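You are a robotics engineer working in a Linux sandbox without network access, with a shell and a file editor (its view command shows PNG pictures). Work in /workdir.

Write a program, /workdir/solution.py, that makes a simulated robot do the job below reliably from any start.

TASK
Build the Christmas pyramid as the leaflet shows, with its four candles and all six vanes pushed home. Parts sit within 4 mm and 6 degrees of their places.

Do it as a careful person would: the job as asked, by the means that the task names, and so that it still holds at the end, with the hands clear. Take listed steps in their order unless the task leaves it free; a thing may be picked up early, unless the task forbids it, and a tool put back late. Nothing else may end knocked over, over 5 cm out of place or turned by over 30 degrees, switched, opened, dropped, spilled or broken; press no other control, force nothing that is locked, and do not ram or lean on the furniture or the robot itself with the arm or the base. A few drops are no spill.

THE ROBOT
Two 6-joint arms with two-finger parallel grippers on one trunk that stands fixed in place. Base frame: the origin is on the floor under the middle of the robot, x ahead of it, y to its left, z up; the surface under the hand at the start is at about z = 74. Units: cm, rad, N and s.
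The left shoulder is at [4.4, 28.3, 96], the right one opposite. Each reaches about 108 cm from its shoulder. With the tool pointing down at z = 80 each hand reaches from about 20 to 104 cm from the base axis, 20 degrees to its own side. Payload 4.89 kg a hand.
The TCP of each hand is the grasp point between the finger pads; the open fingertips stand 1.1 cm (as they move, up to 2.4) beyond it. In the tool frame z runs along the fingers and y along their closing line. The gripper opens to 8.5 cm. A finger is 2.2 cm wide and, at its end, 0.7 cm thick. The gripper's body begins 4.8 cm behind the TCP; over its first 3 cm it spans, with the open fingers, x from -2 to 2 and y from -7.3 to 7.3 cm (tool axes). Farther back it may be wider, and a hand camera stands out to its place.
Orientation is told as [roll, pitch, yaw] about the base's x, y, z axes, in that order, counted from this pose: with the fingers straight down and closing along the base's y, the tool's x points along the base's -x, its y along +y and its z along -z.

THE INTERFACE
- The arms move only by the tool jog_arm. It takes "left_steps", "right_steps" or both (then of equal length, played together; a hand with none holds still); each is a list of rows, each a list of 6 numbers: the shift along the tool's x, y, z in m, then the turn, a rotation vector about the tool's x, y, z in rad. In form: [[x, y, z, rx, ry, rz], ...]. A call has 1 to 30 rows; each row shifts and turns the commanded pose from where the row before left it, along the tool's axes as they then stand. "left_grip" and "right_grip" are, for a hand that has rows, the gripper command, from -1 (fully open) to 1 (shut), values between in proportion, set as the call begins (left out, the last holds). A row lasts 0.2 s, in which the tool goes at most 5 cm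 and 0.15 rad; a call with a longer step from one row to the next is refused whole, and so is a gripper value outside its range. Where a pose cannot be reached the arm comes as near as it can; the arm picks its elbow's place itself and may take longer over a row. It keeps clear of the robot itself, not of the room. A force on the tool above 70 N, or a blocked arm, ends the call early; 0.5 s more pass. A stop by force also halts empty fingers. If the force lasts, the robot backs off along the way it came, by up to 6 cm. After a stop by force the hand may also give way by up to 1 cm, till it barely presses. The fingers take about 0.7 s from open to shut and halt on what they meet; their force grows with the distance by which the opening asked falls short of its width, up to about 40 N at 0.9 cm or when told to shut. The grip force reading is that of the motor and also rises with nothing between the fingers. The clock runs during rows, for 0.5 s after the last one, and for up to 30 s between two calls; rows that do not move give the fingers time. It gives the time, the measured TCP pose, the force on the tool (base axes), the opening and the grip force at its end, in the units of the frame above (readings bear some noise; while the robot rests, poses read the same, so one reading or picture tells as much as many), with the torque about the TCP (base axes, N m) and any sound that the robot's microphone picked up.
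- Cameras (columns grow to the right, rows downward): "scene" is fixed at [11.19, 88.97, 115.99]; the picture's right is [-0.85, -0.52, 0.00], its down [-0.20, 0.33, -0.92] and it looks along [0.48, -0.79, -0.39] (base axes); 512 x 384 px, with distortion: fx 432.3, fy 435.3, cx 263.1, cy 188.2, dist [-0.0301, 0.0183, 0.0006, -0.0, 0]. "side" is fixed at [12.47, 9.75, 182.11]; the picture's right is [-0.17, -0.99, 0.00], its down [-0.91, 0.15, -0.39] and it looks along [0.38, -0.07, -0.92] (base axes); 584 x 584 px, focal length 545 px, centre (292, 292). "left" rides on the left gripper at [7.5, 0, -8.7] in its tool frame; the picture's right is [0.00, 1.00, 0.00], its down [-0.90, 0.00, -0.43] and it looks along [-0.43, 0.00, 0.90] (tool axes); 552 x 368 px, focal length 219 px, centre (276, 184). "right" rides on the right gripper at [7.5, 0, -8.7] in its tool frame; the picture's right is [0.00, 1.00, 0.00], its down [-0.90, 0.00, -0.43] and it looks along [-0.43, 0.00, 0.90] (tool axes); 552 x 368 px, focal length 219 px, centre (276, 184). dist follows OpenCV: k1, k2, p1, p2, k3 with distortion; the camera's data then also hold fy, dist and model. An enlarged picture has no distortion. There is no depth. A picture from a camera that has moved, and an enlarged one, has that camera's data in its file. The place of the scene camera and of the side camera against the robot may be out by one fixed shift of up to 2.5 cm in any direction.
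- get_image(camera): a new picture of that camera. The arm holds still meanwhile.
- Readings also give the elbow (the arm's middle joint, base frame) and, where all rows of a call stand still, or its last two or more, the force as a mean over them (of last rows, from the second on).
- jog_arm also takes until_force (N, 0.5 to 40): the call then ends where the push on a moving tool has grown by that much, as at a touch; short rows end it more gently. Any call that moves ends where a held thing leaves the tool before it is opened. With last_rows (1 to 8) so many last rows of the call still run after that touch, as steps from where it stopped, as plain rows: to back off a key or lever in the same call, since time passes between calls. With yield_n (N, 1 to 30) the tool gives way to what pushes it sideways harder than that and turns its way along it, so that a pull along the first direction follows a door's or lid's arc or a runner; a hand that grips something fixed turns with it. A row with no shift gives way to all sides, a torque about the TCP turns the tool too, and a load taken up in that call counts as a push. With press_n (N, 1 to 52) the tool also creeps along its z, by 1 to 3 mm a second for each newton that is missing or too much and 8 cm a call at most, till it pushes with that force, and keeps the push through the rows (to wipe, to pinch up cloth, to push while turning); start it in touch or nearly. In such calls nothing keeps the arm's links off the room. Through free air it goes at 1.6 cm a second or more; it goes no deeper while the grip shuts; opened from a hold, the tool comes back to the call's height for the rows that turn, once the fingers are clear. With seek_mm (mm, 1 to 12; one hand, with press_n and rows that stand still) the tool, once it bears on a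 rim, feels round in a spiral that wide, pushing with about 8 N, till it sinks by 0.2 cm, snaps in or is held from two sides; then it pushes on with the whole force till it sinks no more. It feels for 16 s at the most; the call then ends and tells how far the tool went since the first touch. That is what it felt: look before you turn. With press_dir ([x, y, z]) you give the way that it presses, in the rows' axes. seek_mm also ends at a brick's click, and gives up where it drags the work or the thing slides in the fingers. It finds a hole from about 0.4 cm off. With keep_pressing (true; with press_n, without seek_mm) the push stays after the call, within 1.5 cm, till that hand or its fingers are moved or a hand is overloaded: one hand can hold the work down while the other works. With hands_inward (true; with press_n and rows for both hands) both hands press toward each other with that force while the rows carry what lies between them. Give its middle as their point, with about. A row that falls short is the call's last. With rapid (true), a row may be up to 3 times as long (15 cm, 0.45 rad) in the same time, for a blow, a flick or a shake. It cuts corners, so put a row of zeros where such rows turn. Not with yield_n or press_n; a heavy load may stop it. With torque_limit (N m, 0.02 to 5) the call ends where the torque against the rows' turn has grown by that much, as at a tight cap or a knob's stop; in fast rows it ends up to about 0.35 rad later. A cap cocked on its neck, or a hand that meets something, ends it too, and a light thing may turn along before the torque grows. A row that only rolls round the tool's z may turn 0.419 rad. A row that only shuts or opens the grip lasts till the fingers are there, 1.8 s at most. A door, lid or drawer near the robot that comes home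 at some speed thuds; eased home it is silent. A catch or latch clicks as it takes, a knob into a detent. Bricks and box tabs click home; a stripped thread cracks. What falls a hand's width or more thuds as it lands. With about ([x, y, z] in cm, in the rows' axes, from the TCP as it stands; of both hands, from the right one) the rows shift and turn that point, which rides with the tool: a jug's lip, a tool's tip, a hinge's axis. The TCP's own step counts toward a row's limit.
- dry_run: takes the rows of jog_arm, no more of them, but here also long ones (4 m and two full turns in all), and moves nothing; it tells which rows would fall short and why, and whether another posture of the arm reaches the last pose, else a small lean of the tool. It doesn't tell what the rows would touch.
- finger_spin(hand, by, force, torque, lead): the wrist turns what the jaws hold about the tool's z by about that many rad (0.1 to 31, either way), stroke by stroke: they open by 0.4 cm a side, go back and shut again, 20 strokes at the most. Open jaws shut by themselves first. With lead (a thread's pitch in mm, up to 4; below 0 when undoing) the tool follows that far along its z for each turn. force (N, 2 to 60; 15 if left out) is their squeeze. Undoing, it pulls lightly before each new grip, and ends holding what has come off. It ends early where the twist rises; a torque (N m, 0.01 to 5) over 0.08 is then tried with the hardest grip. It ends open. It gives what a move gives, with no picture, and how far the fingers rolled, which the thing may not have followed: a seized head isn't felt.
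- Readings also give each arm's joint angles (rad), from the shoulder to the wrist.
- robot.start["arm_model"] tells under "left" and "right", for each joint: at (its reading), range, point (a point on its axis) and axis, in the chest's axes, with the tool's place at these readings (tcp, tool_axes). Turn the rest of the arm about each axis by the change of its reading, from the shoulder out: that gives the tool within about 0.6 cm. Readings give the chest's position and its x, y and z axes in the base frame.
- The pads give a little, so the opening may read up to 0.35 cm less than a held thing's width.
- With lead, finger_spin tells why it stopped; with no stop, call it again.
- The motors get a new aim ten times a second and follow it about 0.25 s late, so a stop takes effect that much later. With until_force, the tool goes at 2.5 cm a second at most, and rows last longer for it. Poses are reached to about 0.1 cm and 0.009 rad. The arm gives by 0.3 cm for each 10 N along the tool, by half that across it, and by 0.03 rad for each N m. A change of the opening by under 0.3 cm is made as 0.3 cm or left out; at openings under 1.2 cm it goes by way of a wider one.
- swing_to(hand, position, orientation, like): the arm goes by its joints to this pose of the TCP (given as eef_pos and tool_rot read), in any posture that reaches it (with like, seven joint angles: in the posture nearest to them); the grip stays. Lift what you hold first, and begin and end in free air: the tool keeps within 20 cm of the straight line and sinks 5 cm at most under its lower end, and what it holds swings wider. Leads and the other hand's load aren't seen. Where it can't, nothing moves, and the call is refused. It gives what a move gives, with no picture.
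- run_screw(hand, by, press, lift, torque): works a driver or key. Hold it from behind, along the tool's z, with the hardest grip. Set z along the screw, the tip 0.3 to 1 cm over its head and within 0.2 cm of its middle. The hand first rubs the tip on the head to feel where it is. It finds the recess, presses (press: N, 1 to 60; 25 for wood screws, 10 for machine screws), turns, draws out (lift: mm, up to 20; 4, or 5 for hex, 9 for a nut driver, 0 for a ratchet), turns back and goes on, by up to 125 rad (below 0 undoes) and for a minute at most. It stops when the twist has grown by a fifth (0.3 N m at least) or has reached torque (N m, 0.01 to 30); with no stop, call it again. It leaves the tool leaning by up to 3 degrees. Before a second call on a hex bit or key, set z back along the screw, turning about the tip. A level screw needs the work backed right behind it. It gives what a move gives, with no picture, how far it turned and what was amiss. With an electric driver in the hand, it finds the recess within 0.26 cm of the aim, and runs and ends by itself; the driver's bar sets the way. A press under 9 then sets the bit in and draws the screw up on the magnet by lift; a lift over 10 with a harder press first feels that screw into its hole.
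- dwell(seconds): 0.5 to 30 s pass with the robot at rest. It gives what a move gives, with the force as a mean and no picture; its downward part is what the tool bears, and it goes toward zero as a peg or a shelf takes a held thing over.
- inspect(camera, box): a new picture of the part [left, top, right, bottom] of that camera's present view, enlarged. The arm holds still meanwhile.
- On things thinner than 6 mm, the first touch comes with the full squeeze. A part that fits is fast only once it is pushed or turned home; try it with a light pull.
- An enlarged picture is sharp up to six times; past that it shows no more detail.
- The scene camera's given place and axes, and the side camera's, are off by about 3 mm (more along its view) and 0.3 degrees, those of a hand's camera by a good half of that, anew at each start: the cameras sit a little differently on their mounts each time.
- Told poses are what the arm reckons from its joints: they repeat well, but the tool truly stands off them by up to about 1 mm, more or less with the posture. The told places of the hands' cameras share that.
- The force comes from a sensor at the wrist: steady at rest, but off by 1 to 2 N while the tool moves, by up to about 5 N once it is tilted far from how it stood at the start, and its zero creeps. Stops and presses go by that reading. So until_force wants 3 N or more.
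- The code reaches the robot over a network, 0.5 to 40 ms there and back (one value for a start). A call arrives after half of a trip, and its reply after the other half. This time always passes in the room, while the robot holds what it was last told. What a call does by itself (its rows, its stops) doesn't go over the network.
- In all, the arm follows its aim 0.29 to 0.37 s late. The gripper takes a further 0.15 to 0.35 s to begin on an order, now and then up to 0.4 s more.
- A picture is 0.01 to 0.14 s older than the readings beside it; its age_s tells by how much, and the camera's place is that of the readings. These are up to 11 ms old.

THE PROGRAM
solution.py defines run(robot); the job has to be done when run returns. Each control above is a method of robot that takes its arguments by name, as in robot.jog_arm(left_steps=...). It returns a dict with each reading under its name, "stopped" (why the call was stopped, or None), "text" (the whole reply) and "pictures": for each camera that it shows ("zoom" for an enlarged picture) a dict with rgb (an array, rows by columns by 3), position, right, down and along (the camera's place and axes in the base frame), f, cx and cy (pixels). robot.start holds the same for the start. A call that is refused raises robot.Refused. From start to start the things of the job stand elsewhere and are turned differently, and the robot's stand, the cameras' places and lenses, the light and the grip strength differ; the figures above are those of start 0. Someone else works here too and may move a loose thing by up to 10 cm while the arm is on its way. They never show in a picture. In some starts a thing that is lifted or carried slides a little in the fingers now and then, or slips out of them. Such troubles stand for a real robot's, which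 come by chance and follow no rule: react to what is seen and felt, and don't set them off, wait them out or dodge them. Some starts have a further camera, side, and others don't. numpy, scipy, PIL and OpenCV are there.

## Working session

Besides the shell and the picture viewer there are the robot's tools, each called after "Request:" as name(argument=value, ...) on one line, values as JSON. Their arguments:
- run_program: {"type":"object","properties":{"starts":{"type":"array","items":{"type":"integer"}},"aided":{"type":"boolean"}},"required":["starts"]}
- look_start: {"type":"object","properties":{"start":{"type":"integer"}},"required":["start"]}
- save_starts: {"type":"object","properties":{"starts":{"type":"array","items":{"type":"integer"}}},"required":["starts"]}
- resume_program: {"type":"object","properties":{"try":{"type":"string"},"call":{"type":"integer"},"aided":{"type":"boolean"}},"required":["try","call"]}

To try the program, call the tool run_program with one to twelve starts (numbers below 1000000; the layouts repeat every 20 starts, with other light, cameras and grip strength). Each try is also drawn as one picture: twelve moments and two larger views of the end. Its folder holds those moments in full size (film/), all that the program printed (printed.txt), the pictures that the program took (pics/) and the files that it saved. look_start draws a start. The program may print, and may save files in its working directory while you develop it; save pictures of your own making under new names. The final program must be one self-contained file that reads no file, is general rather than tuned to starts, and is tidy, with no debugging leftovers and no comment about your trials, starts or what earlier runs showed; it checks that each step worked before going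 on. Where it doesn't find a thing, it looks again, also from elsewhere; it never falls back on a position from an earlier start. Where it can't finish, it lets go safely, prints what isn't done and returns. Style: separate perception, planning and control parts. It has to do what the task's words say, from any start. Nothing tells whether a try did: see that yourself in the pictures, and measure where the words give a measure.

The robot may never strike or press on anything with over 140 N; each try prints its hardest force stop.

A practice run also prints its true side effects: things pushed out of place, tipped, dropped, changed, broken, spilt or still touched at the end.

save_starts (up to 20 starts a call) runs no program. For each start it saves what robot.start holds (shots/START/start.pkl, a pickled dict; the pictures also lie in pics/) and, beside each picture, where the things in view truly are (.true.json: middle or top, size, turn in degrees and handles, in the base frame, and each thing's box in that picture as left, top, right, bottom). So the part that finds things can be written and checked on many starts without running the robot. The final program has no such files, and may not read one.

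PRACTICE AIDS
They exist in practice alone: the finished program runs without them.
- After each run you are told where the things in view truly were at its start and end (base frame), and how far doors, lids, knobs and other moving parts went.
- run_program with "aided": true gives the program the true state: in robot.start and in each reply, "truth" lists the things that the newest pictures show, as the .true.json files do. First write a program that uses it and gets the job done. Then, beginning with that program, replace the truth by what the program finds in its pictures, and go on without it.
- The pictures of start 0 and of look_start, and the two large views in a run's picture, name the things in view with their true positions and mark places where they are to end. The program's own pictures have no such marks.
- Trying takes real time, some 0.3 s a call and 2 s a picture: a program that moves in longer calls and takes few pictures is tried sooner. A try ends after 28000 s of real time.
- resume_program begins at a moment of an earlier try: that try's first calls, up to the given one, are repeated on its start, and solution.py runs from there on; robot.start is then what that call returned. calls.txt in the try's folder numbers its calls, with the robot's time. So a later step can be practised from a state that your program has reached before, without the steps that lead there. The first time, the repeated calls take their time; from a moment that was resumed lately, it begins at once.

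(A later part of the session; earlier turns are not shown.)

```bash
cd /workdir; ls; wc -l src/*; cat src/a_geom.py src/b_shape.py src/c_parts.py
```

```text
build.sh
dev
mk.sh
pics
runs
shots
solution.py
src
start0
tmp
   122 src/a_geom.py
   143 src/b_shape.py
   268 src/c_parts.py
   205 src/d_fit.py
   386 src/e_find.py
   410 src/f_plan.py
   176 src/g_control.py
   391 src/h_job.py
  2101 total
"""Builds the Christmas pyramid with two arms, in the order of its leaflet.

The file has five parts: geometry, solid models, perception, planning and control.
Lengths are in cm, angles in rad and forces in N; poses are 4 x 4 matrices.
"""
import collections
import functools
import itertools

import cv2
import numpy as np
from scipy.sparse.csgraph import dijkstra
from scipy.spatial import ConvexHull, cKDTree
from scipy.spatial.distance import cdist
from scipy.spatial.transform import Rotation

# ======================================================================================
# Geometry
# ======================================================================================

X, Y, Z = np.eye(3)
deg = np.radians


def unit(v):
    v = np.asarray(v, float)
    return v / np.maximum(np.linalg.norm(v, axis=-1, keepdims=True), 1e-12)


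def turn(vector):
    """The rotation matrix of a rotation vector."""
    return cv2.Rodrigues(np.asarray(vector, float))[0]


def turn_vector(R):
    return Rotation.from_matrix(R).as_rotvec()


def pose(place=(0, 0, 0), R=None):
    T = np.eye(4)
    T[:3, 3] = place
    if R is not None:
        T[:3, :3] = R
    return T


def spin(axis, angle):
    return pose(R=turn(np.asarray(axis, float) * angle))


def inverse(T):
    return pose(-T[:3, :3].T @ T[:3, 3], T[:3, :3].T)


def rigid(T):
    """The pose without the skew that rounding errors build up."""
    left, _, right = np.linalg.svd(T[:3, :3])
    return pose(T[:3, 3], left @ right)


def carry(T, points):
    """Points given in the frame T, in the frame that T is given in."""
    return np.asarray(points, float) @ T[:3, :3].T + T[:3, 3]


def shifted(T, offset):
    """The pose moved by an offset along the outer frame's axes."""
    return pose(offset) @ T


def heading(v):
    return np.arctan2(v[1], v[0])


def level(angle):
    return np.array([np.cos(angle), np.sin(angle), 0.0])


def circle(count):
    """That many level directions, evenly spaced."""
    angles = np.linspace(0, 2 * np.pi, count, endpoint=False)
    return np.column_stack([np.cos(angles), np.sin(angles), np.zeros(count)])


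def thinned(points, spacing):
    """Indices that keep one point in each cell of a grid."""
    return np.unique(np.round(points / spacing), axis=0, return_index=True)[1]


def wrap(angle, period=2 * np.pi):
    return (angle + period / 2) % period - period / 2


def angle_between(a, b):
    return np.arctan2(np.linalg.norm(np.cross(a, b)), np.dot(a, b))


def shortest_turn(a, b):
    """The smallest rotation that takes direction a to direction b."""
    axis = np.cross(unit(a), unit(b))
    if np.linalg.norm(axis) < 1e-9:
        axis = np.cross(a, X if abs(unit(a)[0]) < 0.9 else Y)
    return turn(unit(axis) * angle_between(a, b))


def frame_from(place, z, y):
    """A pose with that z axis and its y axis as near to y as can be."""
    z = unit(z)
    x = unit(np.cross(y, z))
    return pose(place, np.column_stack([x, np.cross(z, x), z]))


def apart(A, B):
    """Distance and angle between two poses."""
    return (np.linalg.norm(A[:3, 3] - B[:3, 3]),
            np.linalg.norm(turn_vector(A[:3, :3].T @ B[:3, :3])))


def between(A, B, share):
    """The pose that share of the straight way from A to B."""
    way = turn_vector(A[:3, :3].T @ B[:3, :3])
    return pose(A[:3, 3] + share * (B[:3, 3] - A[:3, 3]), A[:3, :3] @ turn(share * way))


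# ======================================================================================
# Solid models
# ======================================================================================

SKIN = 0.012  # solids are this much smaller than their edges, so as not to hide them


class Shape:
    """Cones about upright axes and convex hulls, with the edges and colours that they show."""

    def __init__(self, grain=0.5):
        self.grain = grain              # spacing of the surface points
        self.cones = np.zeros((0, 6))   # x, y, z0, z1, r0, r1
        self.hulls = []                 # rows of outward plane equations
        self.rims = []                  # x, y, z, r, normals (r, z) of the two faces that meet
        self.lines = []                 # both ends, normals of the two faces that meet
        self.points = np.zeros((0, 3))  # spread over the surface
        self.normals = np.zeros((0, 3))
        self.paints = np.zeros(0, int)

    def _cover(self, paint, points, normals):
        self.points = np.vstack([self.points, points])
        self.normals = np.vstack([self.normals, np.broadcast_to(normals, np.shape(points))])
        self.paints = np.append(self.paints, np.full(len(points), paint))

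    def _steps(self, length):
        return int(np.ceil(length / self.grain))

    def turned(self, paint, profile, at=(0, 0), solid=True):
        """Adds a solid of revolution; the profile lists (radius, z) upward.

        One that is not solid only takes up room: it shows no edges and hides nothing.
        """
        ring = np.array([(0, profile[0][1]), *profile, (0, profile[-1][1])], float)
        steps = np.diff(ring, axis=0)
        normals = unit(np.column_stack([steps[:, 1], -steps[:, 0]]))
        for start, step, (nr, nz) in zip(ring, steps, normals):
            for share in np.linspace(0, 1, self._steps(np.linalg.norm(step)), endpoint=False):
                r, z = start + share * step
                out = circle(max(1, self._steps(2 * np.pi * r)))
                self._cover(paint, (*at, z) + r * out, nr * out + nz * Z)
        if not solid:
            return self
        for (r0, z0), (r1, z1) in zip(profile, profile[1:]):
            if z1 > z0:
                self.cones = np.vstack([self.cones, [*at, z0, z1, r0, r1]])
        for (r, z), below, above in zip(profile, normals, normals[1:]):
            if r > 0.02:
                self.rims.append((*at, z, r, *below, *above))
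        return self

    def bore(self, radius, z, at=(0, 0), facing=1):
        """Adds the rim of a hole in a level face."""
        self.rims.append((*at, z, radius, 0, facing, -1, 0))
        return self

    def hull(self, paint, vertices):
        vertices = np.asarray(vertices, float)
        mesh = ConvexHull(vertices)
        self.hulls.append(np.unique(np.round(mesh.equations, 6), axis=0))
        for face, (corners, neighbours) in enumerate(zip(mesh.simplices, mesh.neighbors)):
            one, triangle = mesh.equations[face, :3], vertices[corners]
            count = self._steps(np.linalg.norm(triangle - np.roll(triangle, 1, axis=0), axis=1).max())
            i, j = np.triu_indices(count + 1)
            points = np.column_stack([i, j - i, count - j]) @ triangle / count
            self._cover(paint, points[thinned(points, self.grain)], one)
            for k, other in enumerate(neighbours):
                two = mesh.equations[other, :3]
                if other > face and one @ two < 0.9999:
                    self.lines.append((*vertices[np.delete(corners, k)], one, two))
        return self

    def box(self, paint, x, y, z):
        return self.hull(paint, list(itertools.product(x, y, z)))

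    def opening(self, corners, normal):
        """Adds the outline of a hole in a face."""
        for a, b in zip(corners, np.roll(corners, -1, axis=0)):
            self.lines.append((a, b, unit(normal), unit(np.mean(corners, axis=0) - (a + b) / 2)))
        return self

    def contour(self, eye, step):
        """Points and directions of the edges as seen from eye, and which of them bound the shape."""
        points, tangents, outer = [], [], []

        def segment(a, b, is_outer):
            count = max(1, int(round(np.linalg.norm(b - a) / step)))
            points.append(a + np.outer((np.arange(count) + 0.5) / count, b - a))
            tangents.append(np.tile(unit(b - a), (count, 1)))
            outer.append(np.full(count, is_outer))

        for x, y, z0, z1, r0, r1 in self.cones:
            aside = eye[:2] - (x, y)
            cosine = (r0 + (r1 - r0) * (eye[2] - z0) / (z1 - z0)) / max(np.hypot(*aside), 1e-6)
            if abs(cosine) < 1:
                for sign in (-1, 1):
                    out = level(heading(aside) + sign * np.arccos(cosine))
                    segment((x, y, z0) + r0 * out, (x, y, z1) + r1 * out, True)
        for x, y, z, r, ar, az, br, bz in self.rims:
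            out = circle(max(10, int(2 * np.pi * r / step)))
            ring = (x, y, z) + r * out
            radial, rise = np.sum((eye - ring) * out, axis=1), eye[2] - z
            first, second = ar * radial + az * rise > 0, br * radial + bz * rise > 0
            keep = (first != second) | (first & second & (ar * br + az * bz < 0.6))
            points.append(ring[keep])
            tangents.append(out[keep][:, [1, 0, 2]] * (-1, 1, 0))
            outer.append((first != second)[keep])
        for a, b, one, two in self.lines:
            first, second = (eye - a) @ one > 0, (eye - a) @ two > 0
            if first != second or (first and one @ two < 0.6):
                segment(a, b, first != second)
        return np.vstack(points), np.vstack(tangents), np.concatenate(outer)

    def hides(self, eye, points):
        """Which points lie in or behind the shape, as seen from eye."""
        rays = points - eye
        hidden = np.zeros(len(points), bool)
        if len(self.cones):
            x, y, z0, z1, r0, r1 = self.cones.T
            dx, dy = rays[:, :1], rays[:, 1:2]
            dz = np.where(np.abs(rays[:, 2:]) < 1e-9, 1e-9, rays[:, 2:])
            low, high = (z0 + SKIN - eye[2]) / dz, (z1 - SKIN - eye[2]) / dz
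            enter, leave = np.maximum(np.minimum(low, high), 0), np.minimum(np.maximum(low, high), 1)
            slope = (r1 - r0) / (z1 - z0)
            ex, ey, er = eye[0] - x, eye[1] - y, r0 + slope * (eye[2] - z0) - SKIN * np.hypot(1, slope)
            a = dx ** 2 + dy ** 2 - (slope * dz) ** 2
            b = ex * dx + ey * dy - er * slope * dz
            c = ex ** 2 + ey ** 2 - er ** 2
            nearest = np.clip(-b / np.where(np.abs(a) < 1e-9, 1e-9, a), enter, leave)
            inside = np.min([(a * t + 2 * b) * t + c for t in (enter, leave, nearest)], axis=0) < 0
            hidden |= np.any(inside & (enter < leave), axis=1)
        for planes in self.hulls:
            height = planes[:, :3] @ eye + planes[:, 3] + SKIN
            if height.max() < 0:    # the housing of the camera itself
                continue
            rate = rays @ planes[:, :3].T
            t = -height / np.where(np.abs(rate) < 1e-9, 1e-9, rate)
            enter = np.max(np.where(rate < -1e-9, t, 0), axis=1)
            leave = np.min(np.where(rate >= -1e-9, t, 1), axis=1)
            hidden |= np.maximum(enter, 0) < np.minimum(leave, 1)
        return hidden


TABLE, RACK, PLATE, DARK, PALE, RED, WHITE, GREEN, BRASS, BLACK, PAPER = range(11)   # paints
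TABLE_TOP = 74.0

PLATE_TOP = 1.9
SEAT_FLOOR = 1.82
BEARING_TOP = 3.2
SOCKETS = [(-7.5, 0.0), (7.5, 0.0)]
SOCKET_TOP = 3.38
CUPS = [(x, y) for x in (-6.0, 6.0) for y in (-6.8, 6.8)]
CUP_TOP = 3.18
LOWER_PEG = 1.8
PILLAR_SHOULDER = 11.71
PILLAR_TOP = 13.5
DISC_UNDERSIDE = 1.38
SHAFT_TOP = 16.7
BEAM_THICKNESS = 1.2
HUB_BORE = 2.32
TANG = 2.0
VANE_TIP = 9.4
VANE_RISE = deg(18)
VANE_PITCH = deg(27.7)
SLOT = pose((2.985, 0.0, 2.49)) @ spin(Y, -VANE_RISE)   # a slot's mouth on the hub; x points out of it


class Kind:
    """A sort of thing: its shape, its symmetry and the ways in which it can lie."""

    def __init__(self, name, shape, rests, twins=None, flat=False):
        self.name, self.shape = name, shape
        self.rests = [unit(up) for up in rests]   # directions in the part that may point up
        self.flat = flat                          # it only ever stands on the table itself
        self.floors = [0] if flat else [0, 0.7, 1.9]
        self.round = twins is None                # any turn about its z axis leaves it alike
        self.twins = twins or [np.eye(4)]         # else, the moves that do
        self.middle = (shape.points.min(axis=0) + shape.points.max(axis=0)) / 2
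        self.radius = np.linalg.norm(shape.points - self.middle, axis=1).max()


def turns(axis, count):
    return [spin(axis, 2 * np.pi * k / count) for k in range(count)]


def leaning(*degrees):
    return [turn(Y * deg(angle))[:, 2] for angle in degrees]


def base_kind():
    shape = Shape(0.7).turned(PLATE, [(11.6, 0), (11.6, 1.2), (11.2, PLATE_TOP)])
    shape.turned(BRASS, [(1.2, PLATE_TOP), (1.2, BEARING_TOP)]).bore(0.4, BEARING_TOP)
    for at in SOCKETS:
        shape.turned(PALE, [(1.5, PLATE_TOP), (1.5, SOCKET_TOP)], at).bore(0.7, SOCKET_TOP, at)
    for at in CUPS:
        shape.turned(BRASS, [(1.88, PLATE_TOP), (1.88, 2.0), (1.16, 2.0), (1.16, CUP_TOP)], at)
        shape.bore(0.715, CUP_TOP, at)
    return Kind("base", shape, [Z], turns(Z, 2), flat=True)


def turntable_kind():
    shape = Shape().turned(BRASS, [(0.2, 0), (0.3, 0.1), (0.3, DISC_UNDERSIDE)])
    shape.turned(WHITE, [(5.0, DISC_UNDERSIDE), (5.0, 2.03), (4.88, 2.15)])
    shape.turned(GREEN, [(4.6, 2.5), (4.3, 4.1), (3.4, 7.2), (2.2, 4.1)], solid=False)
    shape.turned(DARK, [(0.78, 2.15), (0.78, 10.58)])
    shape.turned(BRASS, [(0.3, 10.58), (0.3, SHAFT_TOP - 0.12), (0.18, SHAFT_TOP)])
    return Kind("turntable", shape, leaning(0, 17, 108))


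def pillar_kind():
    shape = Shape().turned(DARK, [
        (0.56, 0), (0.68, 0.12), (0.68, LOWER_PEG), (1.07, LOWER_PEG), (1.07, 2.54), (0.86, 2.94),
        (1.03, 4.2), (1.03, 9.4), (0.84, 10.45), (1.07, 10.8), (1.07, PILLAR_SHOULDER),
        (0.487, PILLAR_SHOULDER), (0.487, 13.31), (0.3, PILLAR_TOP)])
    return Kind("pillar", shape, leaning(0, 90))


def candle_kind():
    shape = Shape().turned(RED, [(0.586, 0), (0.686, 0.1), (0.686, 6.59), (0.195, 7.4)])
    return Kind("candle", shape, leaning(0, 90))


def beam_kind():
    half = BEAM_THICKNESS / 2
    shape = Shape().box(PALE, (-9.5, 9.5), (-1.4, 1.4), (-half, half))
    for side in (-1, 1):
        shape.bore(0.35, side * half, facing=side)
        for at in SOCKETS:
            shape.bore(0.54, side * half, at, side)
    return Kind("beam", shape, [Z, Y], [a @ b for a in turns(Z, 2) for b in turns(X, 2)])


def hub_kind():
    shape = Shape().turned(DARK, [(1.1, 0), (1.1, 1.0), (3.456, 1.0), (2.755, 3.18)])
    shape.turned(BRASS, [(0.745, 3.18), (0.745, 5.1), (0.49, 5.37)])
    mouth = [(3.07, -0.47, 2.143), (3.07, 0.47, 2.143), (2.88, 0.47, 2.731), (2.88, -0.47, 2.731)]
    for twin in turns(Z, 6):
        shape.opening(carry(twin, mouth), carry(twin, (1, 0, 0.32)))
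    return Kind("hub", shape, leaning(0, 23, 108, 136), turns(Z, 6))


def vane_kind():
    shape = Shape().box(PALE, (-TANG, 0), (-0.45, 0.45), (-0.27, 0.27))
    shape.box(PALE, (0, 2.97), (-0.6, 0.6), (-0.56, 0.56))
    outline = [(2.7, 1.4), (8.4, 2.42), (8.9, 2.28), (9.25, 1.96), (VANE_TIP, 1.5)]
    blade = [(x, y, z) for x, half in outline for y in (-half, half) for z in (-0.115, 0.115)]
    shape.hull(PALE, carry(spin(X, VANE_PITCH), blade))
    return Kind("vane", shape, [turn(X * VANE_PITCH) @ (-0.1, 0, 1)], turns(X, 2))


def candle_rack_kind():
    shape = Shape(0.8).box(RACK, (-9.25, 9.25), (-12.5, 12.5), (0, 1.9))
    return Kind("candle rack", shape, [Z], turns(Z, 2), flat=True)


def vane_rack_kind():
    shape = Shape(0.7).box(RACK, (-18.4, 9.6), (-5.0, 5.0), (0, 0.8))
    section = [(0, 0.8), (2.63, 0.8), (2.63, 2.26), (2.14, 3.64), (0, 2.96)]
    for side in (-1, 1):
        shape.hull(RACK, [(x, side * y, z) for x in (-9, 9) for y, z in section])
    shape.turned(BRASS, [(0.25, 0.8), (0.25, 2.9)], (-14.4, 0))
    return Kind("vane rack", shape, [Z], [np.eye(4)], flat=True)


def leaflet_kind():
    board = [(x + thick, y, z) for x, z in ((0, 0), (14.7, 26.4)) for y in (-21.2, 21.2) for thick in (0, 0.3)]
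    shape = Shape(1.2).hull(PAPER, board)
    return Kind("leaflet", shape, [Z], [np.eye(4)], flat=True)


BASE, TURNTABLE, PILLAR, CANDLE = base_kind(), turntable_kind(), pillar_kind(), candle_kind()
BEAM, HUB, VANE = beam_kind(), hub_kind(), vane_kind()
CANDLE_RACK, VANE_RACK, LEAFLET = candle_rack_kind(), vane_rack_kind(), leaflet_kind()

RACKED = {  # for the parts that come in a rack: its kind, and their places in it, whichever way round it stands
    CANDLE: (CANDLE_RACK, [side @ pose((-6.8, y, 0.6)) for side in turns(Z, 2) for y in (-9.6, -3.4, 2.8, 9.0)]),
    PILLAR: (CANDLE_RACK, [side @ pose((6.3, y, 0.6)) for side in turns(Z, 2) for y in (-9.45, -3.0)]),
    VANE: (VANE_RACK, [side @ pose((x, 2.42, 2.87)) @ spin(Z, np.pi / 2) @ spin(Y, -deg(16.7))
                       for side in turns(Z, 2) for x in (-7.2, 0, 7.2)])}

OPEN = 8.5
FINGER_THICKNESS = 0.67


def fingertip(width):
    """How far the fingertips stand beyond the TCP at that opening."""
    return np.sqrt(5.7 ** 2 - (width / 2 - 0.62) ** 2) - 3.22


def gripper_boxes(width):
    """Low and high corners of the boxes that hold the hand's +y half, in the tool frame."""
    inner, tip = width / 2, fingertip(width)
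    return np.array([
        [(-1.1, inner, tip - 3.74), (1.1, inner + FINGER_THICKNESS, tip)],
        [(-0.75, inner, -4.8), (0.75, inner + 1.4, tip - 0.7)],
        [(-1.4, inner, -4.8), (1.4, inner + 3.0, tip - 3.8)],
        [(-2.0, inner, -4.8), (2.0, inner + 4.3, tip - 5.6)],
        [(-2.0, -7.0, -7.8), (2.0, 7.0, -4.8)],
        [(-4.3, -6.5, -11.0), (4.3, 6.5, -7.8)],
        [(-4.3, -4.3, -20.0), (4.3, 4.3, -11.0)],
        [(4.3, -2.2, -12.5), (9.3, 2.2, -7.3)]])


@functools.lru_cache(maxsize=None)
def gripper_kind(width):
    """The hand at that opening."""
    shape = Shape(1.0)
    for low, high in gripper_boxes(width):
        for side in (1, -1) if low[1] >= 0 else (1,):
            shape.box(BLACK, (low[0], high[0]), (side * low[1], side * high[1]), (low[2], high[2]))
    return Kind("hand", shape, [], [np.eye(4)])


def pads_kind(width):
    """The finger pads alone, with their rounded tips."""
    shape = Shape(1.0)
    outline = [(1.1, 3.74), (1.1, 0.42), (1.04, 0.21), (0.89, 0.06), (0.68, 0)]
    for side in (1, -1):
        shape.hull(BLACK, [(sign * x, side * (width / 2 + y), fingertip(width) - back)
                           for x, back in outline for sign in (1, -1) for y in (0, FINGER_THICKNESS)])
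    return Kind("pads", shape, [], [np.eye(4)])


class Link:
    """A frame that hangs on another one, or else on the room."""

    def __init__(self, offset, parent=None):
        self.offset, self.parent = offset, parent

    @property
    def pose(self):
        return self.offset if self.parent is None else self.parent.pose @ self.offset

    def place(self, T):
        self.offset = rigid(T if self.parent is None else inverse(self.parent.pose) @ T)

    def hang_on(self, parent):
        T, self.parent = self.pose, parent
        self.place(T)

    def chain(self):
        return [self] + (self.parent.chain() if self.parent else [])


class Thing(Link):
    def __init__(self, kind, offset, parent=None):
        super().__init__(offset, parent)
        self.kind = kind

    @property
    def middle(self):
        return carry(self.pose, self.kind.middle)

    @property
    def points(self):
        return carry(self.pose, self.kind.shape.points)

    def hides(self, eye, points):
        """Which points lie in or behind the thing, as seen from eye."""
        back = inverse(self.pose)
        eye, points = carry(back, eye), carry(back, points)
        aside = np.cross(unit(points - eye), self.kind.middle - eye)
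        hidden = np.sum(aside ** 2, axis=1) < self.kind.radius ** 2
        if hidden.any():
            hidden[hidden] = self.kind.shape.hides(eye, points[hidden])
        return hidden


class Seat(Link):
    """The place of a part in the pyramid; a part that sits there hangs on it."""

    def __init__(self, kind, offset, parent, depth, hosts=(), aside=0.0, press=2.5, play=(0.03, 0.008)):
        super().__init__(offset, parent)
        self.kind, self.part, self.nominal = kind, None, offset
        self.depth = depth      # how far out the part has to be to come free
        self.hosts = hosts      # the seats of the parts that take this one, if it isn't the base that does
        self.aside = aside      # how far aside the part has to be for the hand's camera to see past it
        self.press = press      # the push that shows it to be home
        self.play = play        # how far it may shift and tilt once it is there
        self.way = X if kind is VANE else Z

    @property
    def outward(self):
        return self.pose[:3, :3] @ self.way

    @property
    def mouth(self):
        return self.pose[:3, 3] + (0 if self.kind is VANE else self.depth) * self.outward

    def reset(self):
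        """Back to the drawing, but for the turn about its axis."""
        turned = inverse(self.nominal) @ self.offset
        self.offset = self.nominal @ spin(Z, heading(turned[:3, 0]) if self.kind is HUB else 0)

    def take(self, part):
        self.part, part.parent, part.offset = part, self, np.eye(4)


def leaflet(base):
    """The seats in the order in which the leaflet fills them; opposite vanes follow each other, for balance."""
    turntable = Seat(TURNTABLE, pose((0, 0, SEAT_FLOOR)), base, BEARING_TOP - SEAT_FLOOR, play=(0.05, 0.015))
    pillars = [Seat(PILLAR, pose((*at, SEAT_FLOOR)), base, SOCKET_TOP - SEAT_FLOOR) for at in SOCKETS]
    candles = [Seat(CANDLE, pose((*at, SEAT_FLOOR)), base, CUP_TOP - SEAT_FLOOR, press=8.0) for at in CUPS]
    beam = Seat(BEAM, pose((0, 0, SEAT_FLOOR + PILLAR_SHOULDER + BEAM_THICKNESS / 2)), base,
                SHAFT_TOP - PILLAR_SHOULDER, [turntable, *pillars], aside=3.5)
    hub = Seat(HUB, pose((0, 0, SHAFT_TOP - HUB_BORE)), turntable, HUB_BORE, [turntable, beam], aside=5.5,
               play=(0.1, 0.025))
    vanes = [Seat(VANE, HUB.twins[k] @ SLOT, hub, TANG, [hub], press=1.0, play=(0.05, 0.04)) for k in (0, 3, 1, 4, 2, 5)]
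    return [turntable, *pillars, *candles, beam, hub, *vanes]
```

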